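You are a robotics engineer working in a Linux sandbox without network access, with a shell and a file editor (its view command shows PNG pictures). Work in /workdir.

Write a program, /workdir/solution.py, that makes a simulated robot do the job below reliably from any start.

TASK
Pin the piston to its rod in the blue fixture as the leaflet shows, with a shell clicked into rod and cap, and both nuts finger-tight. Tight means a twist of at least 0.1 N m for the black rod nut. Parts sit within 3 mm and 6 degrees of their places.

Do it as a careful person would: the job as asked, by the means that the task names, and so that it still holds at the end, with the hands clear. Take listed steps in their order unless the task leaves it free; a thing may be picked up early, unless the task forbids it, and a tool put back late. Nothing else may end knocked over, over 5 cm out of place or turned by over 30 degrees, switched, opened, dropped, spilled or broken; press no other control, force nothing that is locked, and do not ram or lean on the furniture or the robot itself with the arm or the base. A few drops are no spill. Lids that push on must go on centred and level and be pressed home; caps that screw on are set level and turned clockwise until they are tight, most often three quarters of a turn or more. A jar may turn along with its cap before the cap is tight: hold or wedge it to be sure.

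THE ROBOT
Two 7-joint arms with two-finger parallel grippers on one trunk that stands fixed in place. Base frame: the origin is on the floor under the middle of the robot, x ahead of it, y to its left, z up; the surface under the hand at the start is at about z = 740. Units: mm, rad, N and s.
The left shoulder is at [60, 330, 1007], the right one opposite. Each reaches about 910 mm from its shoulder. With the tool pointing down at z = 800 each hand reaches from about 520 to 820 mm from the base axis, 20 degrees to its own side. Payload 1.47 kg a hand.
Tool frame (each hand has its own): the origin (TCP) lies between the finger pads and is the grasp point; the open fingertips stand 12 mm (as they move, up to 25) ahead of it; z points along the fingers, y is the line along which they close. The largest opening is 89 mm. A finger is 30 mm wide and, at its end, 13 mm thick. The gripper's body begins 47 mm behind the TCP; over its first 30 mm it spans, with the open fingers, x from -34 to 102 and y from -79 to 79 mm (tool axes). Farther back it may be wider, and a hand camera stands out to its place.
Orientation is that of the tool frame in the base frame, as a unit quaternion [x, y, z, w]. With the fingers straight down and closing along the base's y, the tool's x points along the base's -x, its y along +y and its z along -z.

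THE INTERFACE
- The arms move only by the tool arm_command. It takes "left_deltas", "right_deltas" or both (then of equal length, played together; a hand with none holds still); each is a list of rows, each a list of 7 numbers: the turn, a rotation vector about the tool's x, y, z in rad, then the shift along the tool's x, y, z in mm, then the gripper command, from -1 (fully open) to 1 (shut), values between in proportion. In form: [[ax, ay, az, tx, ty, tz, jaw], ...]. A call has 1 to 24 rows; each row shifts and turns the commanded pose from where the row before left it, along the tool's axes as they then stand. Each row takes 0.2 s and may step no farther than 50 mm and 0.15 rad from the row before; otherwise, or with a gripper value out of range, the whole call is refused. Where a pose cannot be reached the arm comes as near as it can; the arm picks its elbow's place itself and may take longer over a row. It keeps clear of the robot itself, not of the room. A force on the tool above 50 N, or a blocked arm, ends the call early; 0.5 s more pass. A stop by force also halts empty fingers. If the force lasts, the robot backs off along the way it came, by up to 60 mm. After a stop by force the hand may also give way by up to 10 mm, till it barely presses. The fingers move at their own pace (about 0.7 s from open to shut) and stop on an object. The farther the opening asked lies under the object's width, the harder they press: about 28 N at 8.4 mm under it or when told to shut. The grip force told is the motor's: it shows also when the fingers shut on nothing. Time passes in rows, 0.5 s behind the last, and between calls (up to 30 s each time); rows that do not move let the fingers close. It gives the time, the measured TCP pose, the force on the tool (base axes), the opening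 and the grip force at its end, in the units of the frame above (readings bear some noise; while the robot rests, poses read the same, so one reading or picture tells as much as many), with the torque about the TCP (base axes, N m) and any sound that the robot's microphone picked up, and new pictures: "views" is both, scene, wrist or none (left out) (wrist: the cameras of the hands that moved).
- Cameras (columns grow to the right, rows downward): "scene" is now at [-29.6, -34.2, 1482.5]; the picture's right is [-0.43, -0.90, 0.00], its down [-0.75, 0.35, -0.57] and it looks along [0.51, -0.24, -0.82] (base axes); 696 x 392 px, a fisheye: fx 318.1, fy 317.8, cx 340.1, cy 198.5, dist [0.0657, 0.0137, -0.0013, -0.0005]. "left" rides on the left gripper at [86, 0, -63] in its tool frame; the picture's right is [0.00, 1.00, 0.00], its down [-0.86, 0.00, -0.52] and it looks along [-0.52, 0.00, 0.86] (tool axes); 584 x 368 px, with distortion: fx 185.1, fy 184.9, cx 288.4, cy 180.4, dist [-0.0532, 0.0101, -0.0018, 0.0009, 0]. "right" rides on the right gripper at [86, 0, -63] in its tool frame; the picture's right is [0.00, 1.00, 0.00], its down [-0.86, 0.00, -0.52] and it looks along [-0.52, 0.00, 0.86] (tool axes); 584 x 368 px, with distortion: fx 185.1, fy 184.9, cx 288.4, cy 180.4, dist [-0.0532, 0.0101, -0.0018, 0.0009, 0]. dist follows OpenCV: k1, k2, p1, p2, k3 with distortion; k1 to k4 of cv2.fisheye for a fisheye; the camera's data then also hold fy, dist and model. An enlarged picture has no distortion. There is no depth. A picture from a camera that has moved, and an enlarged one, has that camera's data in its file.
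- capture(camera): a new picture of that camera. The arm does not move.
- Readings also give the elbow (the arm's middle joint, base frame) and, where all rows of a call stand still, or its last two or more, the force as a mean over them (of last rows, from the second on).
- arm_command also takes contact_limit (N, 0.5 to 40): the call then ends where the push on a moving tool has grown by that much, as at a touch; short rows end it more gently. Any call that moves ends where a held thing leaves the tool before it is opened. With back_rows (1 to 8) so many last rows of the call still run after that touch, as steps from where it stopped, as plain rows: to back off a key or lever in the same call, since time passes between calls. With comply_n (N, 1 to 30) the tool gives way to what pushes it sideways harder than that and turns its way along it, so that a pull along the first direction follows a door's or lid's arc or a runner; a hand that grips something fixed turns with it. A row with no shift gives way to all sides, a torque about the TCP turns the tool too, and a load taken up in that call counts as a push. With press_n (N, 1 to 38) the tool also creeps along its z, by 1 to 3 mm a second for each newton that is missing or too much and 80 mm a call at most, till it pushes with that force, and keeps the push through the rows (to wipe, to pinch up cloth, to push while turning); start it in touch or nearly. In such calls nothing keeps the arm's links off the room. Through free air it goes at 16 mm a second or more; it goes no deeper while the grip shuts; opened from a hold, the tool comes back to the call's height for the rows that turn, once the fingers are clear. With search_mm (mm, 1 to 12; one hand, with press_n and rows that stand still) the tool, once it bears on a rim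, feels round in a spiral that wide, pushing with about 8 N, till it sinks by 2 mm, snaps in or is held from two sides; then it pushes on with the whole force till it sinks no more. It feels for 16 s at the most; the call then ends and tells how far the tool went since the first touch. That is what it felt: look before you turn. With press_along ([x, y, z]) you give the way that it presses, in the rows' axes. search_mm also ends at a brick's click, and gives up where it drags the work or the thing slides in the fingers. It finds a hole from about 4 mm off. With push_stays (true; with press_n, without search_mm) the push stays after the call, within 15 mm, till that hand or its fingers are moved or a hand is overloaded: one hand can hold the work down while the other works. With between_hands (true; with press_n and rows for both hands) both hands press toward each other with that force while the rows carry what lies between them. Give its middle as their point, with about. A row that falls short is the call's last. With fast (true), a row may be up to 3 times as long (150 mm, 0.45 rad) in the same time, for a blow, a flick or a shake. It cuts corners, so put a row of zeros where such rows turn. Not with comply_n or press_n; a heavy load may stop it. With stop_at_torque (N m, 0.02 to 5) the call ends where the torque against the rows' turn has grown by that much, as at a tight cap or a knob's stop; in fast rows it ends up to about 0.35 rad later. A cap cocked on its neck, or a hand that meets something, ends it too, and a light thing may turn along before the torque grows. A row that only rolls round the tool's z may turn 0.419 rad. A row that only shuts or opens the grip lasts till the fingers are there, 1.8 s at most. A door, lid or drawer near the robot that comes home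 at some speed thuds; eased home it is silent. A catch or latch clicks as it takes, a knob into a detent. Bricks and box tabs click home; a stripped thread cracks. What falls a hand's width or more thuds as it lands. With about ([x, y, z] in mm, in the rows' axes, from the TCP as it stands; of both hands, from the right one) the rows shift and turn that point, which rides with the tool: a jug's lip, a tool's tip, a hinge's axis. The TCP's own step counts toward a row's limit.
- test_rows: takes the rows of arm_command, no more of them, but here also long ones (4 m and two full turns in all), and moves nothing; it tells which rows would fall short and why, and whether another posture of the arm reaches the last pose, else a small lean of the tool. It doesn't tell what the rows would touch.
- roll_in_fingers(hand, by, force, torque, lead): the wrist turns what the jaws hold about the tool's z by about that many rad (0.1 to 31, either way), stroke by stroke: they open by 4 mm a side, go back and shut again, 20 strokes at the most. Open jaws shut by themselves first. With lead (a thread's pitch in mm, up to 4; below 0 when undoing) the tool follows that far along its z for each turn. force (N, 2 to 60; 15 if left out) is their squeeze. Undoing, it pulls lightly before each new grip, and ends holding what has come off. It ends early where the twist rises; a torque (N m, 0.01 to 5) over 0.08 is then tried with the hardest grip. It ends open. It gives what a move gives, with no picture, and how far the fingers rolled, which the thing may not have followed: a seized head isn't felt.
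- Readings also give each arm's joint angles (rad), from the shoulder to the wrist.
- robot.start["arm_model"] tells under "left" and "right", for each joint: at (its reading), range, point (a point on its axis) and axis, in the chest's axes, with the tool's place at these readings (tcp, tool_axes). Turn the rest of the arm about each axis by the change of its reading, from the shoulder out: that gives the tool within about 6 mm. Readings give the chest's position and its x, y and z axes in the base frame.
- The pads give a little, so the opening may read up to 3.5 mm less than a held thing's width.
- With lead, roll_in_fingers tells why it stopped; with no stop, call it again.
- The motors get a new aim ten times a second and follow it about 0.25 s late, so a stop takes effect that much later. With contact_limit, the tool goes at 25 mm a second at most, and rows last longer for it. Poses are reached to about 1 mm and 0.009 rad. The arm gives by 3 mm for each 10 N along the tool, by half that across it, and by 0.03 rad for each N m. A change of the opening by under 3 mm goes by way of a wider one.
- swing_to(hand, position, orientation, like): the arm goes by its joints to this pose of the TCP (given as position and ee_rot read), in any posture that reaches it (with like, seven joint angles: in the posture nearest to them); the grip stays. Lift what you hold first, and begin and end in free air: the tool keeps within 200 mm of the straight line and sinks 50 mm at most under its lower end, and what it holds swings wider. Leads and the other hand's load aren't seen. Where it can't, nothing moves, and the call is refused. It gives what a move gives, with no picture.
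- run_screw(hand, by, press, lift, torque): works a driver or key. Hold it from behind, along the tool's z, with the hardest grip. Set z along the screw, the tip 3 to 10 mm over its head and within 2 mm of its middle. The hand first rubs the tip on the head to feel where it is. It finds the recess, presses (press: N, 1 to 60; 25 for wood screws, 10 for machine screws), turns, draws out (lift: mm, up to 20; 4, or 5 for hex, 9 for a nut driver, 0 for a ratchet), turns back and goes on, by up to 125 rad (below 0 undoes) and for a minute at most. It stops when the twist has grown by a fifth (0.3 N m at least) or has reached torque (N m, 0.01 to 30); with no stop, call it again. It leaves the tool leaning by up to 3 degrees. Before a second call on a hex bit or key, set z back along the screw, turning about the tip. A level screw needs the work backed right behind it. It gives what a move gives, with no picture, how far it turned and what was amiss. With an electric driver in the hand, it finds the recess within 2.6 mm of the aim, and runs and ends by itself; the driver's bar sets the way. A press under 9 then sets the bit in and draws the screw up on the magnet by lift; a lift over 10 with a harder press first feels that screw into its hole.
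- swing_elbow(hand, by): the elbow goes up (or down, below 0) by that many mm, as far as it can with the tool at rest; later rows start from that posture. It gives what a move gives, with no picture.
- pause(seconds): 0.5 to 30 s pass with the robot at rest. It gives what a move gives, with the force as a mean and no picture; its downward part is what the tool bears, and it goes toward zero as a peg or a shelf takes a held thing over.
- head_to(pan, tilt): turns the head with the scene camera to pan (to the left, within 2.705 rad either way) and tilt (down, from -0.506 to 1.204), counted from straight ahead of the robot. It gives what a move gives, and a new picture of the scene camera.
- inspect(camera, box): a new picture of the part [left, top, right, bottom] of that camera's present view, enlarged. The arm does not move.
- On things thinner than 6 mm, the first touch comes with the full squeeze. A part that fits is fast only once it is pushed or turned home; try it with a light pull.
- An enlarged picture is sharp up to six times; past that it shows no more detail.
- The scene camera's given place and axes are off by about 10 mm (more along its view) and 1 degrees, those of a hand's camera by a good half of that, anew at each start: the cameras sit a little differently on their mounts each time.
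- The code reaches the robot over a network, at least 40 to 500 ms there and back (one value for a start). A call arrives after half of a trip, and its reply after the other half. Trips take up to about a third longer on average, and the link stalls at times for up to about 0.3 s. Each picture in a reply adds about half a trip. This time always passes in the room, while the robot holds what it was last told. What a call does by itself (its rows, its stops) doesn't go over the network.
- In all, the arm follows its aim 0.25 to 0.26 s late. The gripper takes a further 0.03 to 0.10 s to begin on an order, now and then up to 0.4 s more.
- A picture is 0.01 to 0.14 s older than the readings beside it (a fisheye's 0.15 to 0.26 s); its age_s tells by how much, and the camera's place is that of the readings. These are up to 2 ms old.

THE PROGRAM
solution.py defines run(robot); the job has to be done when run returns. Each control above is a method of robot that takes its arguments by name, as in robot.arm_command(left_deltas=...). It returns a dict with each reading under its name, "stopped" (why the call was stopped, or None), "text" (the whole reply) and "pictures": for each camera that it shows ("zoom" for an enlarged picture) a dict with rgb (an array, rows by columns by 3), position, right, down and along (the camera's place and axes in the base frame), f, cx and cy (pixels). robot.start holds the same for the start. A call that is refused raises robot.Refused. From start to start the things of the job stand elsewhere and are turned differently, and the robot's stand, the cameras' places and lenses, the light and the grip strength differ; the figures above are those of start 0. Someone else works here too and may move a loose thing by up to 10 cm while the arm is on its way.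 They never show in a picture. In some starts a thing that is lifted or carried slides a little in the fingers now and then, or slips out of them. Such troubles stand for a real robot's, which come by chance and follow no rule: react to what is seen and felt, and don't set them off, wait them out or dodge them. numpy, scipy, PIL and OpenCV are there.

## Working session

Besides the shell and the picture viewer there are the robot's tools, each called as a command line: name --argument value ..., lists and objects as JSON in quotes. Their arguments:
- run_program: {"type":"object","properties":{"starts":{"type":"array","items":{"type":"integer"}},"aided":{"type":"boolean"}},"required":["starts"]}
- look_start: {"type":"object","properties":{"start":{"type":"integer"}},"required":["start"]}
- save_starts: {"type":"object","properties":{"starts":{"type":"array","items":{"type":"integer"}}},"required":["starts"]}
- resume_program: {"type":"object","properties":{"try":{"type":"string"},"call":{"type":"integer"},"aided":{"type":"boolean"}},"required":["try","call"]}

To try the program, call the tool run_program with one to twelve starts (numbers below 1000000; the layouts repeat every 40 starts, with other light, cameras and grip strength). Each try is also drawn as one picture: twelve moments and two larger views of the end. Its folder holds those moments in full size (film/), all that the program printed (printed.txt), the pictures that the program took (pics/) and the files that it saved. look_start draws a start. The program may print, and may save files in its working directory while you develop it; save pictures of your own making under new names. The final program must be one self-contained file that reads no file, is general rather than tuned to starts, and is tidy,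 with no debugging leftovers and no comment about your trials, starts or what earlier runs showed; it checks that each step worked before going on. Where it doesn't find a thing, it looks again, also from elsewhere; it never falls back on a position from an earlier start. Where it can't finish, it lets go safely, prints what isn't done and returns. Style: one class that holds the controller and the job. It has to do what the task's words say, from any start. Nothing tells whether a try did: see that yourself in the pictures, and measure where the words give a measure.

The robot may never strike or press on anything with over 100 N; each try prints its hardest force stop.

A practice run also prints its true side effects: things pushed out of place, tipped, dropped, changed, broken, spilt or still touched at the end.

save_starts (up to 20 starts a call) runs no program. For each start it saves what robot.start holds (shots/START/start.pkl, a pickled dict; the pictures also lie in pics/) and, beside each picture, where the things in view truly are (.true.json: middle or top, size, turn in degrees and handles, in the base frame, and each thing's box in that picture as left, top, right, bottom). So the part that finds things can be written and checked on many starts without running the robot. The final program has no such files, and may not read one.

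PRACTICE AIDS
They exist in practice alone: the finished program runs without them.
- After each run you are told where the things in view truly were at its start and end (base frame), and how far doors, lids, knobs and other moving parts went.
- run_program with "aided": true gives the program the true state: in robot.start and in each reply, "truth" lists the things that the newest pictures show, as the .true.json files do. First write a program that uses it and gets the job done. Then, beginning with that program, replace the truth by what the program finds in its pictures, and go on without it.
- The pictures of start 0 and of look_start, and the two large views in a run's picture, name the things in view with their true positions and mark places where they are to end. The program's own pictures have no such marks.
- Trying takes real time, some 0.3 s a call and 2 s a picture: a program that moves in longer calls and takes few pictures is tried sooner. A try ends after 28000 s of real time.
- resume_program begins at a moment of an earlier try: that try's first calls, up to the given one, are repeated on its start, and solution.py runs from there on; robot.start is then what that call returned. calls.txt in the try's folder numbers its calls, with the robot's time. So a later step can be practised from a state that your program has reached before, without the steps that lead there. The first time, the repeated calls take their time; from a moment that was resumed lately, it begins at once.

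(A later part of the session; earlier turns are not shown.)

```bash
cd /workdir && cat src/b_models.py src/c_vision.py
```

```text
# ---------------------------------------------------------------- the hand

CAMERA = frame((86, 0, -63), np.array([[0, 1, 0], [-0.8551, 0, -0.5185], [-0.5185, 0, 0.8551]]).T)
WIDEST = 89.0


def fingertip(gap):
    """How far the fingertips stand ahead of the TCP at this opening."""
    return np.sqrt(54.7 ** 2 - (gap / 2 - 9.5) ** 2) - 30.7


@lru_cache(maxsize=None)
def hand_boxes(gap):
    y, tip = gap / 2, fingertip(gap)
    return blocks([
        *block_pair(-15, 15, y, y + 6.6, tip - 42, tip),
        *block_pair(-8.5, 8.5, y + 6, y + 13, tip - 42, tip - 8, margin=0.3),
        *block_pair(-15, 15, y + 3, y + 19, tip - 47, tip - 37, margin=1),
        *block_pair(-15, 15, y + 3, y + 28, tip - 64, tip - 47, margin=2),
        *block_pair(-8, 8, 52, 79, -85, -38, margin=4),
        block(-22, 22, -54, 54, -75, -45, margin=4), block(-36, 36, -54, 54, -150, -75, margin=4),
        block(-57, -30, -16, 16, -122, -80, margin=4),
        block(-14, 14, -16, 16, -28, 2, frame((83.5, 0, -70)) @ turn(Y, -38), margin=5),
        block(-6, 6, -6, 6, -70, 0, frame((88, 0, -88)) @ turn(Y, 54), margin=4)])


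@lru_cache(maxsize=64)
def finger_shapes(gap):
    """The finger plates, to be seen, and all of the hand that can hide things from its camera."""
    y, tip = gap / 2, fingertip(gap)

    def plate(half, end, corner, y0, y1):
        return prism([(-half, tip - 41.5), (half, tip - 41.5), (half, end - corner), (half - corner, end),
                      (corner - half, end), (-half, end - corner)], Y, y + y0, y + y1)

    plates = mirrored([plate(15, tip, 1.5, 1.3, 6.6), plate(14.3, tip - 0.7, 1.5, 0, 1.3),
                       plate(8.5, tip - 8, 4, 6.6, 13)], Y)
    links = mirrored([cuboid(-16, 16, y + 1, y + 30, tip - 66, tip - 35), cuboid(-9, 9, 50, 80, -85, -37)], Y)
    links.append(cuboid(-24, 24, -56, 56, -80, -43))
    around = mirrored([cuboid(-15.6, 15.6, y - 0.2, y + 7.2, tip - 42, tip + 0.6),
                       cuboid(-9, 9, y + 6, y + 13.6, tip - 42, tip - 7.5)], Y)
    return Record(plates=mesh(plates), links=mesh(links), whole=mesh(around + links))


# ---------------------------------------------------------------- the bench, in the fixture's frame
# Its origin lies on the table under the assembled rod; x runs along the pin, toward the upright.

TABLE = 740.0
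MAT = (-283, 112, -204, 235)
HOLDER = shift(-138.5, -100.5)
PISTON_SEAT, PIN_SEAT, ROD_SEAT = shift(z=3), shift(z=31), shift(z=153)
STUD_SPREAD, STUD_LENGTH, CAP_HEIGHT = 32.0, 41.5, 26.5

FIXTURE = Record(
    shape=mesh([
        *mirrored([cuboid(-14.9, 41.7, 24, 37.7, 126.6, 135),
                   *mirrored([prism([(10.3, 135), (15.2, 135), (15.2, 143.8), (12.8, 143.8), (10.3, 137.8)],
                                    Y, 24.4, 37.9)], X),
                   prism([(-34.4, 42), (-14.6, 36.5), (31.8, 36.5), (31.8, 46.4), (-34.4, 46.4)], Z, 3.3, 12.7)], Y),
        cuboid(-39.7, 73.6, -58.2, 58.2, 0, 3.3), prism([(-58.8, 0), (-39.7, 0), (-39.7, 3.3)], Y, -40.4, 40.4),
        cuboid(41.7, 57.2, -37.7, 37.7, 3.3, 135), cuboid(31.4, 41.7, -11.9, 11.9, 23.6, 41.8),
        cuboid(41.6, 41.7, -30.3, 30.3, 79.1, 99.7)]),
    boxes=blocks([block(-59, 74, -58.5, 58.5, 0, 3.3), block(41.7, 57.5, -38, 38, 0, 135),
                  block(31, 42, -12, 12, 23, 45), *block_pair(-15, 42, 24, 38, 126.5, 135),
                  *block_pair(-15.3, 15.3, 24, 38, 135, 144), *block_pair(-35, 32, 36.5, 46.5, 0, 12.7)]))

PIN_HOLDER = Record(
    shape=mesh([cuboid(-12, 12, -26, 26, 0, 5), cuboid(-12, 12, -9.5, 9.5, 5, 24.7)]),
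    boxes=blocks([block(-12, 12, -26, 26, 0, 8), block(-12, 12, -10.5, 10.5, 0, 24.7)]))

SURROUNDINGS = blocks([
    block(-295, 400, -400, 900, -100, 0),                                  # table
    block(-900, 600, -400, -227, -100, 900),                               # side wall
    block(123, 400, -400, 900, 0, 85),                                     # ledge
    block(0, 100, -400, 900, -20, 500, shift(130, 0, 85) @ turn(Y, 35)),   # leaflets
    block(43, 125, 278, 900, 0, 118), block(-55, -5, 316, 900, 0, 50),     # next station
    block(-290, -45, 276, 900, 0, 16)])


# ---------------------------------------------------------------- the parts
# In each part's frame x runs along its bore (the nut's runs along z) and z points up as it stands in the fixture;
# cap and shell are drawn hollow side up.

def grips(closing, width, centre, tilts, depths, cost=0.0, name=''):
    """Grips that close along an axis on a centre, tilted about that axis, with the tips so deep past the centre."""
    found = []
    for tilt in tilts:
        for rank, depth in enumerate(depths):
            for side in (0, 180):
                pose = (frame(centre) @ closing @ hand_axes(0, tilt) @ turn(Z, side)
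                        @ shift(z=depth - fingertip(width)))
                found.append(Record(pose=pose, width=width, opening=min(WIDEST, width + 11.0),
                                    cost=cost + 0.4 * rank, name=name))
    return found


def part_kind(pieces, boxes, rests, offered, symmetry=(0, 180)):
    """A kind of part, with those of the offered grips for which the hand stays clear of the part itself."""
    boxes = blocks(boxes)
    fitting = [grip for grip in offered
               if clearance(grip.pose @ np.array([shift(z=-back) for back in (0, 20, 40)]),
                            hand_boxes(grip.opening), boxes).min() > 1]
    shape = mesh(pieces)
    low, high = shape.points.min(0), shape.points.max(0)
    return Record(shape=shape, boxes=boxes, grips=fitting, symmetry=np.array([turn(Z, a) for a in symmetry]),
                  rests=[shift(z=-apply(rest, shape.points)[:, Z].min()) @ rest for rest in rests],
                  middle=(low + high) / 2, size=norm(high - low))


ALONG_X, ALONG_Y = turn(Z, 90), np.eye(4)
UPRIGHT, ON_FACE, OVERTURNED = np.eye(4), turn(Y, 90), turn(Y, 180)
ALL_ROUND = range(-180, 180, 10)


def piston_kind():
    crown = lathe([(0.1, 0), (36, 0), (36, 16), (28.8, 16), (28.8, 11.6), (0.1, 11.6)], Z, count=36)
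    skirts = mirrored([tube(32.2, 36, 16, 49.5, Z, arc=(48.4, 131.6), count=10)], Y)
    bosses = mirrored([tube(9.5, 14.5, 11, 30, X, (0, 27.7)),
                       *mirrored([cuboid(19.6, 23.5, 11, 26, 11.6, 43.3)], Y)], X)
    boxes = [block(-36, 36, -9.7, 9.7, 0, 16, turn(Z, a)) for a in range(0, 180, 30)]
    boxes += [block(-24, 24, -36, 36, 16, 49.5), block(-30.5, 30.5, -14.5, 14.5, 16, 42.5)]
    offered = grips(ALONG_Y, 72, (0, 0, 34), ALL_ROUND, (13, 9), name='skirts')
    for angle in (-30, 30):
        offered += grips(turn(Z, angle), 72, (0, 0, 34), (-20, 0, 20), (18,), cost=1.5)
    for angle in (-60, 60, 90):
        offered += grips(turn(Z, angle), 72, (0, 0, 8), (0,), (1,), cost=2.5)
    for grip in offered:
        grip.opening = 87.0
    return part_kind([crown, *skirts, *bosses], boxes, [UPRIGHT], offered)


def rod_kind():
    def arc(radius, angle):
        return radius * np.cos(angle), -radius * np.sin(angle)

    corner = np.arcsin(18 / 29)
    pairs = [((22, 0), (40, 0)), (arc(22, corner / 3), (40, -18)), (arc(22, corner * 2 / 3), (31, -18))]
    pairs += [(arc(22, a), arc(29, a)) for a in np.linspace(corner, np.pi / 2, 6)]
    pairs += [((-a[0], a[1]), (-b[0], b[1])) for a, b in pairs[-2::-1]]
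    stud = post([(3.6, 0), (3.6, STUD_LENGTH - 1), (2.6, STUD_LENGTH)], (0, STUD_SPREAD), 12)
    pieces = [band(pairs, 10), tube(9.35, 13.5, -9.5, 9.5, X, (0, -122), count=20), *mirrored([stud], Y),
              prism([(-13, -23), (13, -23), (8.1, -116), (-8.1, -116)], X, -6.7, 6.7)]
    boxes = [*block_pair(-10, 10, 22, 40, -18, 0), block(-10, 10, -22, 22, -29, -21),
             block(-6.7, 6.7, -12.7, 12.7, -109, -29), block(-9.5, 9.5, -13.5, 13.5, -135.5, -108.5),
             *block_pair(-4, 4, 28, 36, 0, STUD_LENGTH)]
    offered = grips(ALONG_Y, 80, (0, 0, -9), [s * t for t in range(40, 145, 5) for s in (1, -1)], (8, 4, 1),
                    name='ends')
    offered += grips(ALONG_Y, 23, (0, 0, -52), [s * t for t in range(30, 160, 10) for s in (1, -1)], (8, 4, 0),
                     cost=0.5)
    return part_kind(pieces, boxes, [ON_FACE], offered)


def cap_kind():
    bore = [(22 * np.cos(a), -22 * np.sin(a)) for a in np.linspace(0, np.pi, 17)]
    pairs = [((y, z), (y, -29 if abs(y) < 21.9 else -CAP_HEIGHT)) for y, z in [(40, 0), *bore, (-40, 0)]]
    holes = [post([(4.4, z - 0.05), (4.4, z + 0.05)], (0, STUD_SPREAD)) for z in (0, -CAP_HEIGHT)]
    boxes = [*block_pair(-10, 10, 22, 40, -CAP_HEIGHT, 0), block(-10, 10, -22, 22, -29, -21)]
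    offered = grips(ALONG_Y, 80, (0, 0, -14), ALL_ROUND, (8, 4, 1), name='ends')
    offered += grips(ALONG_X, 20, (0, 0, -20), (-20, 0, 20), (7, 2), cost=0.5)
    offered += grips(ALONG_X, 20, (0, 0, -20), (160, 180, 200), (10, 5), name='faces')
    return part_kind([band(pairs, 10), *mirrored(holes, Y)], boxes, [UPRIGHT, ON_FACE, OVERTURNED], offered)


def shell_kind():
    offered = grips(ALONG_X, 17, (0, 0, -20.4), (0,), (0,), name='edges')
    offered += grips(ALONG_X, 17, (0, 0, -15), (-30, -15, 15, 30), (1,), cost=1)
    offered += grips(ALONG_Y, 43, (0, 0, -3), range(-180, 180, 15), (7, 3), cost=2.5)
    return part_kind([tube(19.7, 21.7, -8.5, 8.5, X, arc=(181, 359), count=20)],
                     [block(-8.5, 8.5, -21.7, 21.7, -21.7, 0)], [UPRIGHT, ON_FACE, OVERTURNED], offered)


def pin_kind():
    body = lathe([(5.8, -28), (7.8, -28), (9, -26.8), (9, 26.8), (7.8, 28), (5.8, 28)], X)
    offered = grips(ALONG_Y, 18, (0, 0, 0), (-30, 0, 30), (7, 2, -1), cost=1)
    for tilt in range(10, 65, 5):
        for x, cost in ((-29, 0), (-32, 0.7), (-35, 1.4)):
            offered += grips(ALONG_Y, 18, (x, 0, 0), (tilt,), (9, 5, 2), cost, name='end')
    return part_kind([body], [block(-28, 28, -9, 9, -9, 9)], [UPRIGHT], offered)


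def nut_kind():
    pieces = [post([(8.5, 0), (8.5, 2.2)], count=20), post([(7.5, 2.2), (7.5, 10.5)], count=6),
              post([(4.3, 10.45), (4.3, 10.55)]), post([(4.3, -0.05), (4.3, 0.05)])]
    offered = grips(ALONG_Y, 13, (0, 0, 4.5), (0,), (0,), name='flats')
    offered += grips(ALONG_Y, 13, (0, 0, 7), (-30, -15, 15, 30), (0,), cost=1)
    return part_kind(pieces, [block(-8.5, 8.5, -8.5, 8.5, 0, 2.2), block(-7.5, 7.5, -7, 7, 0, 10.5)],
                     [UPRIGHT, OVERTURNED], offered, symmetry=range(0, 360, 60))


# ---------------------------------------------------------------- pictures

def given_pose(picture):
    axes = np.array([picture['right'], picture['down'], picture['along']]).T
    return frame(picture['position'], Rotation.from_matrix(axes).as_matrix())


def make_view(picture, correction, gap):
    """A picture of the hand's camera, with the corrected camera pose and channels that ignore the exposure."""
    light = np.log(cv2.GaussianBlur(picture['rgb'].astype(np.float32), (0, 0), 0.8) + 20)
    channels = np.dstack([light.mean(2), 2 * (light[..., 0] - light[..., 1]), 2 * (light[..., 1] - light[..., 2])])
    given = given_pose(picture)
    return Record(rgb=picture['rgb'], channels=channels, f=picture['f'], centre=(picture['cx'], picture['cy']),
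                  bend=picture.get('dist'), given=given, camera=given @ correction, tool=given @ inv(CAMERA),
                  gap=round(gap, 1), ridges={})


def project(view, points):
    local = apply(inv(view.camera), points)
    flat = local[..., :2] / np.maximum(local[..., 2:], 1e-3)
    if view.bend is not None:
        square = np.minimum((flat ** 2).sum(-1, keepdims=True), 9)
        flat = flat * (1 + view.bend[0] * square + view.bend[1] * square ** 2)
    return flat * view.f + view.centre


def inside(view, pixels, border=4):
    return ((pixels > border) & (pixels < np.array(view.rgb.shape[1::-1]) - 1 - border)).all(-1)


def sample(image, pixels, how=cv2.INTER_LINEAR):
    pixels = pixels.astype(np.float32)
    return cv2.remap(image, pixels[..., 0], pixels[..., 1], how, borderMode=cv2.BORDER_REPLICATE)


def magnification(view, point):
    """Pixels for each mm at that point."""
    return view.f / max(apply(inv(view.camera), point)[Z], 20)


def expected_edges(view, shape, pose, step, screens):
    """Where the shape's edges should show: their points, pixels and normals in the picture."""
    points, directions = outline(shape, pose, view.camera[:3, 3], step, screens)
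    pixels = project(view, points)
    along = project(view, points + 0.1 * directions) - pixels
    normals = along[:, ::-1] * (-1, 1) / np.maximum(norm(along, axis=1), 1e-9)[:, None]
    keep = inside(view, pixels)
    return points[keep], pixels[keep], normals[keep]


def nearest_edges(view, pixels, normals, reach):
    """For each expected edge: how far along its normal the likeliest real one lies, and how strong that is."""
    steps = np.arange(-int(reach) - 3, int(reach) + 4)
    across = pixels[:, None] + steps[:, None] * normals[:, None]
    along = normals[:, None, ::-1] * (1.5, -1.5)
    profile = sum(sample(view.channels, across + side * along, cv2.INTER_CUBIC) for side in (-1, 0, 1)) / 3
    slope = norm(profile[:, 2:] - profile[:, :-2], axis=2) / 2
    before, here, after = slope[:, :-2], slope[:, 1:-1], slope[:, 2:]
    peak = (here >= before) & (here > after) & (here > 0.012)
    place = np.where(peak, steps[2:-2] + 0.5 * (before - after) / np.minimum(before - 2 * here + after, -1e-9), 0)
    merit = peak * np.minimum(here, 0.1) ** 0.7 * np.exp(-2 * (place / reach) ** 2)
    best = np.arange(len(pixels)), merit.argmax(1)
    return place[best], here[best] * peak[best]


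def ridge_maps(view, shrink):
    """Edge strength in twelve directions, in a picture shrunk by that factor."""
    if shrink not in view.ridges:
        small = cv2.GaussianBlur(view.channels, (0, 0), 0.5 * shrink)[::shrink, ::shrink]
        down, right = np.gradient(small, axis=(0, 1))
        slopes = np.array([norm(np.cos(a) * right + np.sin(a) * down, axis=2) for a in np.arange(12) * np.pi / 12])
        ridges = np.maximum(slopes - 1.5 * np.roll(slopes, 6, axis=0) - 0.01, 0)
        view.ridges[shrink] = (ridges / (ridges + 0.06)).astype(np.float32)
    return view.ridges[shrink]


def slide(view, shape, pose, reach, screens=(), plane=None):
    """Slides the shape (within the plane that has this normal) to where its edges fit best. Gives pose and merit."""
    middle = apply(pose, shape.points.mean(0))
    scale = magnification(view, middle)
    shrink = max(2, int(round(0.8 * scale)))
    size = norm(np.ptp(shape.points, axis=0))
    _, pixels, normals = expected_edges(view, shape, pose, max(1.5, size / 30), screens)
    if len(pixels) < 12:
        return pose, 0.0
    ridges, span = ridge_maps(view, shrink), int(reach * scale / shrink) + 1
    columns, rows = np.round(pixels / shrink).astype(int).T
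    directions = np.round(np.arctan2(normals[:, 1], normals[:, 0]) * 12 / np.pi).astype(int) % 12
    total = np.zeros((2 * span + 1, 2 * span + 1), np.float32)
    for direction, row, column in zip(directions, rows, columns):
        top, left = max(0, span - row), max(0, span - column)
        window = ridges[direction, row - span + top:row + span + 1, column - span + left:column + span + 1]
        total[top:top + window.shape[0], left:left + window.shape[1]] += window
    row, column = np.unravel_index(total.argmax(), total.shape)
    pixel = project(view, middle) + shrink * np.array([column - span, row - span])
    eye, ray = view.camera[:3, 3], view.camera[:3, :3] @ np.r_[(pixel - view.centre) / view.f, 1]
    plane = ray if plane is None else plane
    return frame(eye + ray * ((middle - eye) @ plane) / (ray @ plane) - middle) @ pose, total.max() / len(pixels)


def fit(views, shape, pose, spread, screens=(), basis=None, reaches=(1.6, 0.9, 0.5, 0.4)):
    """Refines a pose on the edges in the views.

    spread tells how far (mm, degrees) the pose may be off along and about the axes of basis. The result holds the
    pose, the share of the expected edges that were found, how many there were, and the weight of the measurement.
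    """
    middle = apply(pose, shape.points.mean(0))
    basis = frame(middle) if basis is None else basis
    prior = np.diag(1 / np.r_[spread[:3], np.radians(spread[3:])] ** 2)
    step = np.clip(norm(np.ptp(shape.points, axis=0)) / 70, 0.5, 2)
    total, result = np.zeros(6), Record(pose=pose, share=0.0, count=0, weight=np.zeros((6, 6)))
    for reach in reaches:
        slopes, misses, strengths, limits = [], [], [], []
        for view in views:
            points, pixels, normals = expected_edges(view, shape, result.pose, step, screens(view))
            if len(points) < 12:
                continue
            scale = magnification(view, middle)
            miss, strength = nearest_edges(view, pixels, normals, max(reach * scale, 2))
            local = apply(inv(view.camera), points)
            push = np.c_[normals, -(normals * local[:, :2]).sum(1) / local[:, 2]] * view.f / local[:, 2:] / scale
            push = push @ view.camera[:3, :3].T @ basis[:3, :3]
            slopes.append(np.c_[push, np.cross(apply(inv(basis), points), push)])
            misses.append(miss / scale)
            strengths.append(strength)
            limits.append(np.full(len(miss), max(0.45, 1.3 / scale)))
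        if not slopes:
            return result
        slopes, misses, strengths, limits = map(np.concatenate, (slopes, misses, strengths, limits))
        change = np.zeros(6)
        for _ in range(5):
            trust = np.minimum(strengths / 0.06, 1) / (1 + ((misses - slopes @ change) / (reach / 2.5)) ** 2)
            weighted = slopes.T * trust * 1500 / max(len(trust), 100)
            change = np.linalg.solve(weighted @ slopes + prior, weighted @ misses - prior @ total)
        total += change
        found = (strengths > 0.02) & (abs(misses - slopes @ change) < limits)
        result = Record(pose=basis @ twist(total) @ inv(basis) @ pose, share=found.mean(), count=len(found),
                        weight=weighted @ slopes)
    return result


def find_mat(view):
    """Where the fixture stands, judged by the red mat; None if no mat shows."""
    cell, rim = 4, 8
    xs, ys = np.arange(100, 1000, cell), np.arange(-900, 300, cell)
    points = np.stack(np.broadcast_arrays(xs[:, None], ys, TABLE), -1)
    pixels = project(view, points)
    light, red, _ = np.moveaxis(sample(view.channels, pixels), -1, 0)
    votes = np.where(red > 0.4, 1, -1) * (inside(view, pixels) & (light > np.log(55)))
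    mat = np.ones(((MAT[1] - MAT[0]) // cell, (MAT[3] - MAT[2]) // cell))
    pattern = np.pad(mat, rim, constant_values=-1).astype(np.float32)
    merit = cv2.matchTemplate(votes.astype(np.float32), pattern, cv2.TM_CCORR)
    i, j = np.unravel_index(merit.argmax(), merit.shape)
    return shift(xs[i + rim] - MAT[0], ys[j + rim] - MAT[2], TABLE) if merit.max() > 0.35 * mat.size else None


def solve_camera(sightings, fingers, bench):
    """The camera's true place on the hand and the fixture's pose, from fits of the fixture and the fingers.

    Each fit is a (view, result) pair whose weight refers to the axes of the thing that was fitted.
    """
    def whitener(result, noise):
        scatter = inv(result.weight + 1e-3 * np.eye(6)) + np.diag(np.repeat(noise, 3) ** 2)
        return inv(np.linalg.cholesky(scatter))

    def errors(values):
        correction, fixture = twist(values[:6]), bench @ twist(values[6:])
        rows = [values / np.array([8, 8, 8, 0.015, 0.015, 0.015, 50, 50, 0.5, 0.001, 0.001, 0.05])]
        for pairs, noise in ((sightings, (0.5, 0.001)), (fingers, (0.15, 0.002))):
            for view, result in pairs:
                seen = view.given @ correction @ inv(view.camera) @ result.pose
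                rows.append(whitener(result, noise) @ untwist(inv(view.tool if pairs is fingers else fixture) @ seen))
        return np.concatenate(rows)

    values = np.zeros(12)
    for _ in range(4):
        now = errors(values)
        slopes = np.array([errors(values + 1e-5 * unit) - now for unit in np.eye(12)]).T / 1e-5
        values -= np.linalg.lstsq(slopes, now, rcond=None)[0]
    return twist(values[:6]), bench @ twist(values[6:]), np.sqrt(np.mean(errors(values) ** 2))
```

```bash
cd /workdir && cat src/d_arm.py src/e_job.py
```

```text
# ---------------------------------------------------------------- the arm

def make_arm(start):
    model, chest = start['arm_model']['right'], frame(start['chest position'], np.array(start['chest axes']).T)
    axes = np.array(model['axis']) @ chest[:3, :3].T
    axes /= norm(axes, axis=1)[:, None]
    tool = frame(model['tcp'], Rotation.from_matrix(np.array(model['tool_axes']).T).as_matrix())
    return Record(at=np.array(model['at']), limits=np.array(model['range']), points=apply(chest, model['point']),
                  axes=axes, cross=np.cross(np.eye(3), axes[:, None]), tool=chest @ tool)


def forward(arm, joints):
    """Tool pose, joint points, joint axes and Jacobian (lengths in units of 300 mm) for each set of joint angles."""
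    rotation, origin = np.tile(np.eye(3), (len(joints), 1, 1)), np.zeros((len(joints), 3))
    points, axes = np.empty((2, len(joints), 7, 3))
    for i, (angle, cross) in enumerate(zip((joints - arm.at).T[..., None, None], arm.cross)):
        points[:, i], axes[:, i] = rotation @ arm.points[i] + origin, rotation @ arm.axes[i]
        rotation = rotation @ (np.eye(3) + np.sin(angle) * cross + (1 - np.cos(angle)) * (cross @ cross))
        origin = points[:, i] - rotation @ arm.points[i]
    tool = np.tile(np.eye(4), (len(joints), 1, 1))
    tool[:, :3, :3], tool[:, :3, 3] = rotation, origin
    tool = tool @ arm.tool
    jacobian = np.concatenate([np.cross(axes, tool[:, None, :3, 3] - points) / 300, axes], 2).swapaxes(1, 2)
    return tool, points, axes, jacobian


def pursue(arm, joints, targets, rounds):
    """Moves the joints toward the targets by the least change, as the robot does. Gives joints and the miss in mm."""
    for _ in range(rounds):
        tool, _, _, jacobian = forward(arm, joints)
        spin = Rotation.from_matrix(targets[:, :3, :3] @ tool[:, :3, :3].swapaxes(1, 2)).as_rotvec()
        error = np.c_[(targets[:, :3, 3] - tool[:, :3, 3]) / 300, spin]
        back = jacobian.swapaxes(1, 2)
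        change = (back @ np.linalg.solve(jacobian @ back + 2e-4 * np.eye(6), error[..., None]))[..., 0]
        joints = joints + change * np.minimum(1, 0.5 / (abs(change).max(1, keepdims=True) + 1e-9))
    return joints, 300 * norm(error, axis=1)


def follow(arm, joints, ways):
    """The joint angles along each of the dense ways, and whether the arm keeps to it."""
    track, kept = [], np.ones(len(joints), bool)
    for targets in ways.swapaxes(0, 1):
        joints, miss = pursue(arm, joints, targets, 2)
        track.append(joints)
        kept &= miss < 8
    return np.stack(track, 1), kept


def postures(arm, targets):
    """Several sets of joint angles for each target (elbow in five places, wrist both ways), and which reach it."""
    wrist = targets[:, :3, 3] - 250 * targets[:, :3, Z] - arm.points[0]
    seeds = np.array([(*shoulder, 1.6, *hand) for hand in ((0, 1.2, 0), (2.2, -0.6, 0), (-2.2, -0.6, 0))
                      for shoulder in ((0, 0.2, 0), (1, 0.6, -0.9), (-1, 0.6, 0.9), (-1, -0.6, 0.9), (1, -0.5, -0.9))])
    joints = (seeds + np.arctan2(wrist[:, Y], wrist[:, X])[:, None, None] * np.eye(7)[0]).reshape(-1, 7)
    targets = np.repeat(targets, len(seeds), axis=0)
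    rest = forward(arm, joints)[0][:, :3, :3].swapaxes(1, 2) @ targets[:, :3, :3]
    joints[:, 6] = np.arctan2(rest[:, 1, 0] - rest[:, 0, 1], rest[:, 0, 0] + rest[:, 1, 1])
    joints, miss = pursue(arm, joints, targets, 14)
    joints[:, ::2] = (joints[:, ::2] + np.pi) % (2 * np.pi) - np.pi
    return joints.reshape(-1, len(seeds), 7), (miss < 1).reshape(-1, len(seeds))


def ease(arm, joints, obstacles):
    """Room for the links, travel left in the joints and agility, each 0 where it runs out and 1 where it is ample."""
    flat = joints.reshape(-1, 7)
    tool, points, axes, jacobian = forward(arm, flat)
    elbow, wrist, flange = points[:, 3], points[:, 4], points[:, 6]
    forearm, aside = [wrist - back * axes[:, 4] for back in (80, 160, 240)], -70 * axes[:, 3]
    links = np.stack([elbow, elbow + aside, (elbow + forearm[2]) / 2 + aside, forearm[2] + aside, *forearm,
                      wrist - 40 * axes[:, 5], wrist + 25 * axes[:, 5], flange - 95 * axes[:, 6],
                      flange - 30 * axes[:, 6]], 1)
    room = (point_distance(links, obstacles).min(2) - (60, 62, 62, 62, 65, 55, 55, 50, 55, 55, 45)).min(1)
    hand = (tool[:, None] @ np.array([[0, 0, -10, 1], [95, 0, -80, 1], [0, 55, -65, 1], [0, -55, -65, 1],
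                                      [0, 0, -130, 1]])[..., None])[..., :3, 0]
    upper = np.stack([arm.points[0] + share * (points[:, 2] - arm.points[0]) for share in (0, 0.35, 0.7)], 1)
    column = np.broadcast_to(arm.points[0] - np.outer((80, 170, 260), (0, 0, 1)), upper.shape)
    for outer, inner, apart in ((hand, np.concatenate([upper, column, links[:, 3:7]], 1), 85),
                                (links[:, 7:], np.concatenate([upper, column], 1), 115)):
        room = np.minimum(room, norm(outer[:, :, None] - inner[:, None], axis=3).min((1, 2)) - apart)
    travel = np.minimum(flat - arm.limits[:, 0], arm.limits[:, 1] - flat).min(1)
    agility = np.sqrt(np.maximum(np.linalg.eigvalsh(jacobian @ jacobian.swapaxes(1, 2))[:, 0], 0))
    return np.array([(room - 5) / 55, (travel - 0.12) / 0.45, (agility - 0.08) / 0.15]).reshape(3, *joints.shape[:-1])


def strain(arm, joints, obstacles):
    """How awkward each posture is; infinite where it must not be used."""
    margins = ease(arm, joints, obstacles)
    return np.where(margins.min(0) < 0, np.inf, 3 * (np.maximum(1 - margins, 0) ** 2).sum(0))


def best_postures(arm, ways, obstacles, near):
    """For each way, the cost of the easiest posture in which the arm can follow it, and its first joint angles."""
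    joints, reached = postures(arm, ways[:, -1])
    cost = np.where(reached, strain(arm, joints, obstacles), np.inf)
    way, seed = np.nonzero(np.isfinite(cost))
    if len(way):
        track, kept = follow(arm, joints[way, seed], densify(ways[:, ::-1], 30)[way])
        joints[way, seed] = track[:, -1]
        cost[way, seed] = np.where(kept, strain(arm, track, obstacles).max(1), np.inf)
    cost += 0.15 * norm(joints - near, axis=2) + 0.25 * abs(joints[..., 4])
    best = np.arange(len(ways)), cost.argmin(1)
    return cost[best], joints[best]


def swing_pieces(arm, start, end):
    """Splits a move by the joints into pieces short enough to stay near their chords; gives the ends of these."""
    for count in range(1, 6):
        joints = np.linspace(start, end, 8 * count + 1)
        places = forward(arm, joints)[0][:, :3, 3]
        pieces = [places[8 * i:8 * i + 9] for i in range(count)]
        if all(norm(p - np.linspace(p[0], p[-1], 9), axis=1).max() < 120 and p[:, Z].min() > p[::8, Z].min() - 30
               for p in pieces):
            break
    return joints[8::8]


# ---------------------------------------------------------------- the job

PARKED = shift(380, 380, 1100)
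ROBOT_ITSELF = blocks([block(-90, 40, -50, 50, 700, 1600), block(-100, 500, 250, 480, 1050, 1450),
                       block(-50, 150, 240, 420, 700, 1300), block(-100, 160, -500, 500, 600, 740)])
EASY_POSTURE = np.array([0.3, -0.3, 0, 1.9, 0, 1.4, 0])


class PistonJob:
    """Drives the right arm through the leaflet's steps. A step that goes wrong raises RuntimeError."""

    def __init__(self, robot):
        self.robot, self.reply = robot, robot.start
        self.arm = make_arm(robot.start)
        self.lens = robot.start['pictures']['right']
        self.correction = np.eye(4)     # from the camera's given pose to its true one
        self.bias = np.eye(4)           # from the tool's reading to its pose in the last picture
        self.bench = None               # pose of the fixture
        self.jaw = -1.0
        self.held = None
        kinds = dict(piston=piston_kind(), rod=rod_kind(), pin=pin_kind(), cap=cap_kind(), shell=shell_kind(),
                     nut=nut_kind())
        self.parts = [Record(name=name, kind=kinds[name], pose=None, in_hand=None, seated=False)
                      for name in ('piston', 'rod', 'cap', 'pin', 'shell', 'shell', 'nut', 'nut')]

    # ------------------------------------------------------------ controller

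    def call(self, control, **arguments):
        try:
            reply = getattr(self.robot, control)(**arguments)
        except self.robot.Refused as refusal:
            raise RuntimeError(f'{control} was refused: {refusal}') from None
        self.reply = {**self.reply, **reply}
        return reply

    def reading(self, hand='right'):
        return frame(self.reply[f'{hand}_position'], Rotation.from_quat(self.reply[f'{hand}_ee_rot']).as_matrix())

    def tool(self):
        reading = self.reading()
        return frame(reading[:3, 3] + self.bias[:3, 3], self.bias[:3, :3] @ reading[:3, :3])

    def joints(self):
        return np.array(self.reply['right_joint angles'])

    def gap(self):
        return float(np.clip(self.reply['right_finger_gap'], 0, WIDEST))

    @staticmethod
    def rows(corners, step, jaw):
        poses = densify(np.array([corners]), step, 0.13)[0]
        return [[*np.roll(untwist(inv(a) @ b), 3).tolist(), jaw] for a, b in zip(poses, poses[1:])]

    def send(self, rows, hand='right', **options):
        """Plays rows; tells why they were stopped, if they were."""
        for first in range(0, len(rows), 24):
            stopped = self.call('arm_command', **{f'{hand}_deltas': rows[first:first + 24]}, **options)['stopped']
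            if stopped:
                return stopped
        return None

    def move(self, *corners, step=40, **options):
        """Goes straight from corner to corner and makes sure of arriving."""
        for attempt in range(2):
            stopped = self.send(self.rows([self.tool(), *corners], step, self.jaw), **options)
            distance, angle = offset(self.tool(), corners[-1])
            if stopped or distance > 25:
                raise RuntimeError(f'a move ended {distance:.0f} mm short: {stopped}')
            if distance < 5 and angle < 2:
                return
            corners = corners[-1:]
        raise RuntimeError('the arm does not reach its aim')

    def settle(self, target):
        """Takes out what the arm lags behind a target in free air."""
        for _ in range(3):
            distance, angle = offset(self.tool(), target)
            if distance < 0.35 and angle < 0.2:
                break
            self.move(target, step=10)

    def set_gap(self, gap):
        self.jaw = float(np.clip(1 - 2 * gap / WIDEST, -1, 1))
        self.send([[0, 0, 0, 0, 0, 0, self.jaw]])

    def swing(self, target, joints):
        position, axes = target[:3, 3] - self.bias[:3, 3], self.bias[:3, :3].T @ target[:3, :3]
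        stopped = self.call('swing_to', hand='right', position=position.tolist(), like=joints.tolist(),
                            orientation=Rotation.from_matrix(axes).as_quat().tolist())['stopped']
        if stopped:
            raise RuntimeError(f'a swing was stopped: {stopped}')

    # ------------------------------------------------------------ finding a way

    def obstacles(self, without=()):
        """All that the hand must keep clear of; while a part is missing, that is everything low on the table."""
        placed = [(SURROUNDINGS, self.bench), (FIXTURE.boxes, self.bench), (PIN_HOLDER.boxes, self.bench @ HOLDER),
                  (ROBOT_ITSELF, np.eye(4))]
        for part in self.parts:
            if part is not self.held and not any(part is other for other in without):
                placed.append((blocks([block(-290, 125, -227, 320, 0, 55)]), self.bench) if part.pose is None
                              else (part.kind.boxes, part.pose))
        return gather(placed)

    def hand_and_load(self):
        load = [(self.held.kind.boxes, self.held.in_hand)] if self.held else []
        return gather([(hand_boxes(round(self.gap())), np.eye(4)), *load])

    def route(self, start, end):
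        """A clear way between two (pose, joints) pairs: up, across by rows or by the joints, and down."""
        moving, fixed = self.hand_and_load(), self.obstacles()
        ends, joints = np.array([start[0], end[0]]), np.array([start[1], end[1]])
        least = np.minimum(clearance(ends, moving, fixed) - 1, 3)[:, None]
        lowest = ends[:, Z, 3].min()
        for level in [lowest, *(z for z in TABLE + np.array([110, 160, 210, 260, 320, 380]) if z > lowest)]:
            tops = ends.copy()
            tops[:, Z, 3] = np.maximum(ends[:, Z, 3], level)
            rises = densify(np.stack([ends, tops], 1), 12)
            track, kept = follow(self.arm, joints, rises)
            margins = ease(self.arm, track, fixed)
            if (not kept.all() or (margins < np.minimum(margins[..., :1], 0) - 0.1).any()
                    or (clearance(rises, moving, fixed) < least).any()):
                continue
            across = densify(tops[None], 15, 0.06)
            if clearance(across, moving, fixed).min() > 12:
                straight, kept = follow(self.arm, track[:1, -1], across)
                if (kept[0] and np.isfinite(strain(self.arm, straight, fixed)).all()
                        and abs(straight[0, -1] - track[1, -1]).max() < 0.2):
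                    return Record(tops=tops, swings=[])
            swung = np.linspace(track[0, -1], track[1, -1], 60)
            if (clearance(forward(self.arm, swung)[0], moving, fixed).min() > 15
                    and ease(self.arm, swung, fixed)[0].min() > min(margins[0].min(), 0) - 0.1):
                return Record(tops=tops, swings=swing_pieces(self.arm, swung[0], swung[-1]))
        return None

    def legs(self, target, joints):
        """The routes that lead to the target, directly or by way of a high posture."""
        here, there = (self.tool(), self.joints()), (target, joints)
        direct = self.route(here, there)
        if direct:
            return [(direct, target)]
        wrist = (here[1] + joints) / 2 * (0, 0, 0, 0, 1, 0, 1)
        for between in (EASY_POSTURE, EASY_POSTURE + wrist, EASY_POSTURE * (1, 1, 1, 1, 1, 0, 1) + wrist):
            via = (forward(self.arm, between[None])[0][0], between)
            first = self.route(here, via)
            second = first and self.route(via, there)
            if second:
                return [(first, via[0]), (second, target)]
        return None

    def withdraw(self, distance=60):
        """Backs away from what is near, the way that gains most room."""
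        here, fixed = self.tool(), self.obstacles()
        directions = [-here[:3, Z], (0, 0, 1), (0, 1, 0), (-1, 0, 0), (0, -1, 0), (-0.7, 0, 0.7), (0, 0.7, 0.7)]
        ways = densify(np.array([[here, frame(distance * np.array(d)) @ here] for d in directions]), 5)
        track, kept = follow(self.arm, np.tile(self.joints(), (len(ways), 1)), ways)
        room = clearance(ways, self.hand_and_load(), fixed)
        merit = room.mean(1) + 3 * room.min(1) + 10 * np.minimum(ease(self.arm, track, fixed).min(0), 0.5).mean(1)
        self.move(ways[np.argmax(merit - 1e3 * ~kept), -1], step=15)

    def travel(self, target, joints):
        """Brings the hand through free air to the target, arriving in the given posture."""
        legs = self.legs(target, joints)
        if not legs:
            self.withdraw()
            legs = self.legs(target, joints)
        if not legs:
            raise RuntimeError('no clear way leads there')
        for leg, end in legs:
            if not len(leg.swings):
                self.move(*leg.tops, end)
                continue
            if offset(self.tool(), leg.tops[0])[0] > 4:
                self.move(leg.tops[0])
            for pose, like in zip([*forward(self.arm, leg.swings)[0][:-1], leg.tops[1]], leg.swings):
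                self.swing(pose, like)
            if offset(self.tool(), end)[0] > 4:
                self.move(end)

    # ------------------------------------------------------------ looking

    def take(self, reply, camera):
        view = make_view(reply['pictures'][camera], self.correction, self.gap())
        reading = self.reading()
        self.bias = frame(view.tool[:3, 3] - reading[:3, 3], view.tool[:3, :3] @ reading[:3, :3].T)
        return view

    def look(self, points, margin=8):
        """An enlarged picture that holds the points, with so many mm around them."""
        lens = self.lens
        wide = Record(camera=self.tool() @ CAMERA @ self.correction, f=lens['f'], centre=(lens['cx'], lens['cy']),
                      bend=lens['dist'])
        pixels, size = project(wide, points), np.array(lens['rgb'].shape[1::-1])
        half = np.maximum(np.ptp(pixels, axis=0) / 2 + margin * magnification(wide, np.mean(points, 0)), size / 14)
        half = np.minimum(half, size / 2 - 1)
        middle = np.clip((pixels.min(0) + pixels.max(0)) / 2, half, size - 1 - half)
        box = np.r_[middle - half, middle + half].round().astype(int).tolist()
        return self.take(self.call('inspect', camera='right', box=box), 'zoom')

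    def face(self, point, stances):
        """Points the camera at a place from the first easy one of the (azimuth, tilt, distance) stances."""
        poses = np.array([frame(point, (hand_axes(azimuth, tilt) @ CAMERA)[:3, :3]) @ shift(z=-distance) @ inv(CAMERA)
                          for azimuth, tilt, distance in stances])
        fixed = self.obstacles()
        cost, joints = best_postures(self.arm, poses[:, None], fixed, self.joints())
        cost += 0.3 * np.arange(len(poses))
        cost[clearance(poses, self.hand_and_load(), fixed) < 19] = np.inf
        if np.isfinite(cost.min()):
            self.travel(poses[cost.argmin()], joints[cost.argmin()])
        return np.isfinite(cost.min())

    def screens(self, view, without=()):
        """What may hide a part in this view."""
        things = [(finger_shapes(view.gap).whole, view.tool), (FIXTURE.shape, self.bench),
                  (PIN_HOLDER.shape, self.bench @ HOLDER)]
        for part in self.parts:
            pose = view.tool @ part.in_hand if part is self.held else part.pose
            if pose is not None and not any(part is other for other in without):
                things.append((part.kind.shape, pose))
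        return things

    # ------------------------------------------------------------ getting ready

    def park_left_arm(self):
        start = self.reading('left')
        for _ in range(2):
            self.send(self.rows([self.reading('left'), frame(PARKED[:3, 3], start[:3, :3])], 45, -1.0), hand='left')
            if self.reading('left')[Y, 3] > PARKED[Y, 3] - 30:
                return
        raise RuntimeError('the left arm does not get out of the way')

    def find_bench(self):
        view = make_view(self.lens, self.correction, WIDEST)
        for x, y in ((0, 0), (60, 60), (-60, 60), (0, 60)):
            if x or y:
                self.move(shift(x, y) @ self.tool())
                view = self.take(self.call('capture', camera='right'), 'right')
            self.bench = find_mat(view)
            if self.bench is not None:
                return
        raise RuntimeError('the mat with the fixture is not to be seen')

    def sight_fixture(self):
        """Fits the fixture, wherever the camera's error puts it in the picture."""
        view = self.look(apply(self.bench, FIXTURE.shape.points), margin=22)
        screens = [(finger_shapes(view.gap).whole, view.tool)]
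        pose, _ = slide(view, FIXTURE.shape, self.bench, 35, screens)
        result = fit([view], FIXTURE.shape, pose, (15, 15, 15, 2, 2, 2), lambda _: screens, basis=pose,
                     reaches=(5, 3.5, 2.5, 1.6, 1, 0.7))
        return view, result

    def sight_fingers(self):
        shapes = finger_shapes(round(self.gap(), 1))
        view = self.look(apply(self.tool(), shapes.plates.points), margin=4)
        pose = view.camera @ inv(CAMERA @ self.correction)
        pose, _ = slide(view, shapes.plates, pose, 4, [(shapes.links, pose)])
        return view, fit([view], shapes.plates, pose, (3, 3, 3, 0.3, 0.3, 0.3), lambda _: [(shapes.links, pose)],
                         basis=pose, reaches=(1.2, 0.8, 0.5, 0.4))

    def calibrate(self):
        """Finds the fixture and the camera's true place on the hand."""
        sightings, fingers, misfit = [], [], np.inf
        for azimuth, tilt in ((0, 45), (-60, 45), (-90, 15), (60, 15), (0, 5), (-30, 25), (30, 35), (-60, 0)):
            stances = [(azimuth * share, tilt + more, distance) for share in (1, 0.7) for more in (0, -10, 10)
                       for distance in (260, 310)]
            if not self.face(apply(self.bench, (0, 0, 70)), stances):
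                continue
            view, result = self.sight_fixture()
            if result.share > 0.5:
                sightings.append((view, result))
                self.correction, self.bench, misfit = solve_camera(sightings, fingers, self.bench)
            if len(sightings) >= 5 and misfit < 2:
                break
        else:
            raise RuntimeError('the fixture cannot be measured')
        for y in (40, 110, -30):
            self.face(apply(self.bench, (-110, y, 0)), [(0, 25, 230), (0, 10, 230), (-40, 20, 230)])
            for gap in (WIDEST, 30):
                self.set_gap(gap)
                view, result = self.sight_fingers()
                if result.share > 0.5:
                    fingers.append((view, result))
            self.set_gap(WIDEST)
            if fingers:
                break
        self.correction, self.bench, _ = solve_camera(sightings, fingers, self.bench)

    def overview(self, x=-70, y=30):
        """Four enlarged pictures that cover the mat and its margins, taken from high above this place."""
        stances = [(0, tilt, distance) for distance in (450, 410, 370) for tilt in (15, 5)]
        if not self.face(apply(self.bench, (x - 120, y, 0)), stances):
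            raise RuntimeError('the mat cannot be overlooked')
        return [self.look(apply(self.bench, [(a, b, 0) for a in xs for b in ys]), margin=0)
                for xs in ((-290, -60), (-110, 125)) for ys in ((-215, 80), (20, 320))]
```

```bash
cd /workdir && cat dev/harness.py dev/t_collect.py dev/lib.py dev/fake.py dev/build.py; ls runs | tail -40
```

```text
# ================================================================ DEV HARNESS
import pickle, time, base64, zlib, traceback
np.set_printoptions(precision=2, suppress=True, linewidth=200)
import builtins
TRACE = open('trace.txt', 'w')
def print(*a, **k):
    builtins.print(*a, file=TRACE, flush=True)
def tell(*a):
    print(*a); builtins.print(*a)
def d6(T):
    w = untwist(T); return np.r_[w[:3], np.degrees(w[3:])]
class Dev(PistonJob):
    ncall = 0
    log = []
    quiet = False
    def call(self, control, **a):
        t0 = time.process_time()
        try:
            r = super().call(control, **a)
        except RuntimeError as e:
            print('   REFUSED', control, e); raise
        self.ncall += 1
        if 'truth' in r: self.truth = r['truth']
        if control in ('inspect', 'capture'):
            pic = r['pictures']['zoom' if control == 'inspect' else a['camera']]
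            self.log.append(dict(n=self.ncall, pic={k: v for k, v in pic.items() if k != 'rgb'}, gap=self.gap(), tag=getattr(self, 'tag', ''), truth=r.get('truth'),
                                 correction=self.correction, bench=self.bench, reading=self.reading(), q=self.joints(),
                                 parts=[(p.name, p.pose, p.in_hand if p is self.held else None, p.seated) for p in self.parts]))
            print(f'  [{self.ncall}] {control} {getattr(self, "tag", "")}')
        else:
            rows = a.get('right_deltas') or a.get('left_deltas') or []
            o = {k: v for k, v in a.items() if 'deltas' not in k and k not in ('hand', 'position', 'orientation', 'like')}
            T = self.tool() if self.bench is None else inv(self.bench) @ self.tool()
            extra = ''
            if control == 'swing_to': extra = f"dq {abs(self.joints() - a['like']).max():.2f} q {self.joints()}"
            txt = r.get('text', '')
            notes = [l for l in txt.split('\n') if l and not l.startswith(('time', 'left_', 'right_', 'chest', 'head', 'right joints allow', 'left joints allow'))]
            print(f"  [{self.ncall}] t{r['time']:.0f} {control[:5]} n{len(rows)} {o or ''} at {T[:3, 3]} F{np.array(r['right_force'])} M{np.array(r['right_torque'])} gap {r['right_finger_gap']} {extra} {' | '.join(notes)[:400]}")
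        return r
    def dump(self):
        pickle.dump(self.log, open('log.pkl', 'wb'))
def run(robot):
    j = Dev(robot); t0 = time.time(); print('wall clock', time.strftime('%H:%M:%S'))
    try:
        j.find_bench(); print('mat', j.bench[:3, 3])
        j.park_left_arm()
        sf, sg = j.sight_fixture, j.sight_fingers
        def a():
            j.tag = 'fix'; v, r = sf(); print('share', r.share, r.count, d6(inv(j.bench) @ r.pose)); return v, r
        def b():
            j.tag = 'fingers'; v, r = sg(); print('share', r.share, r.count, d6(inv(v.tool) @ r.pose)); return v, r
        j.sight_fixture, j.sight_fingers = a, b
        j.calibrate(); print('correction', d6(j.correction), 'bench', d6(j.bench))
        j.tag = 'over'; j.overview()
    except Exception:
        tell(traceback.format_exc())
    j.dump(); print('wall', time.time() - t0, 'cpu', time.process_time(), time.strftime('%H:%M:%S'))
import sys,glob,pickle,json,time
for f in sorted(glob.glob('/workdir/src/[a-z]_*.py')): exec(compile(open(f).read(),f,'exec'))
np.set_printoptions(precision=2,suppress=True,linewidth=190)
def truth0(s):
    T={}
    for c in ['left','right','scene']:
        for t in json.load(open(f'/workdir/shots/{s%40}/pics/000_{c}.true.json'))['things']: T[(t['name'],tuple(t['centre']))]=t
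    return list(T.values())
def bench0(s):
    p=[t for t in truth0(s) if t['name']=='piston pin'][0]['centre']; return shift(p[0]+138.5,p[1]+100.5,740)
def start0(s): return pickle.load(open(f'/workdir/shots/{s}/start.pkl','rb'))
def draw(v,items,scale=1,step=1.0,gain=1,im=None,screens=()):
    if im is None: im=cv2.resize(np.clip(v.rgb*float(gain),0,255).astype(np.uint8),None,fx=scale,fy=scale,interpolation=cv2.INTER_CUBIC)
    for k,(sh,T) in enumerate(items):
        P,u,n=expected_edges(v,sh,T,step,list(screens)+[o for j,o in enumerate(items) if j!=k])
        for x in np.round((u+.5)*scale-.5).astype(int): im[x[1],x[0]]=(0,255,0)
    return im
def save(ims,out,cols,scale=1):
    h=max(m.shape[0] for m in ims);w=max(m.shape[1] for m in ims)
    W=np.zeros((h*((len(ims)+cols-1)//cols),w*cols,3),np.uint8)
    for i,m in enumerate(ims): W[i//cols*h:i//cols*h+m.shape[0],i%cols*w:i%cols*w+m.shape[1]]=m
    if scale!=1: W=cv2.resize(W,None,fx=scale,fy=scale,interpolation=cv2.INTER_AREA)
    cv2.imwrite(out,W[...,::-1])
def deg6(T): w=untwist(T); return np.r_[w[:3],np.degrees(w[3:])]
def load_run(d):
    """views of a run, in order, with .log entry"""
    L=pickle.load(open(d+'/log.pkl','rb')); files=sorted(f for f in glob.glob(d+'/pics/*.png') if not f.split('/')[-1].startswith('000'))
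    assert len(files)==len(L),(len(files),len(L))
    out=[]
    for f,l in zip(files,L):
        v=make_view(dict(l['pic'],rgb=cv2.imread(f)[...,::-1].copy()),l['correction'],l['gap']); v.log=l; v.tag=l['tag']; v.file=f; out.append(v)
    return out
exec(open('/workdir/dev/lib.py').read())
class Fake:
    class Refused(Exception): pass
    def __init__(s,n):
        s.start=start0(n); s.arm=make_arm(s.start); s.q=np.array(s.start['right_joint angles']); s.r=dict(s.start); s.t=0; s.gap=89.; s.width=None; s.n=0; s.trace=[]
    def rep(s,**k):
        T=forward(s.arm,s.q[None])[0][0]; s.n+=1; s.t+=.8
        s.r.update({'right_position':T[:3,3].tolist(),'right_ee_rot':Rotation.from_matrix(T[:3,:3]).as_quat().tolist(),'right_joint angles':s.q.tolist(),'right_finger_gap':s.gap,'time':s.t,'stopped':None,'text':''}); return dict(s.r,**k)
    def arm_command(s,right_deltas=None,left_deltas=None,**k):
        if left_deltas: s.r['left_position']=[380,380,1100]; return s.rep()
        T=forward(s.arm,s.q[None])[0][0]
        for r in right_deltas:
            assert norm(r[:3])<=.15 and norm(r[3:6])<=50
            T=T@twist(np.r_[r[3:6],r[:3]]); q,m=pursue(s.arm,s.q[None],T[None],4); s.q=np.clip(q[0],s.arm.limits[:,0],s.arm.limits[:,1]); s.t+=.2
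            s.gap=max(44.5*(1-r[6]),s.width or 0); s.trace.append(s.q)
        return s.rep()
    def swing_to(s,hand,position,orientation,like):
        T=frame(position,Rotation.from_quat(orientation).as_matrix()); q,m=pursue(s.arm,np.array([like]),T[None],10); assert m[0]<1
        s.t+=1+abs(q[0]-s.q).max(); s.trace+=list(np.linspace(s.q,q[0],10)); s.q=q[0]; return s.rep()
import sys,glob
src=''.join(open(f).read() for f in sorted(glob.glob('/workdir/src/[a-y]_*.py')))
if len(sys.argv)>1:
    src+=open('/workdir/dev/harness.py').read()+open(sys.argv[1]).read()
else:
    src+=open('/workdir/src/z_run.py').read()
open('/workdir/solution.py','w').write(src)
compile(src,'solution.py','exec'); print(src.count('\n'),'lines')
003_start1
004_start0
005_start0
006_start0
007_start17
008_start0
008_start11
008_start20
008_start30
009_start10
009_start12
009_start14
009_start18
009_start22
009_start25
009_start32
009_start35
009_start37
009_start38
```

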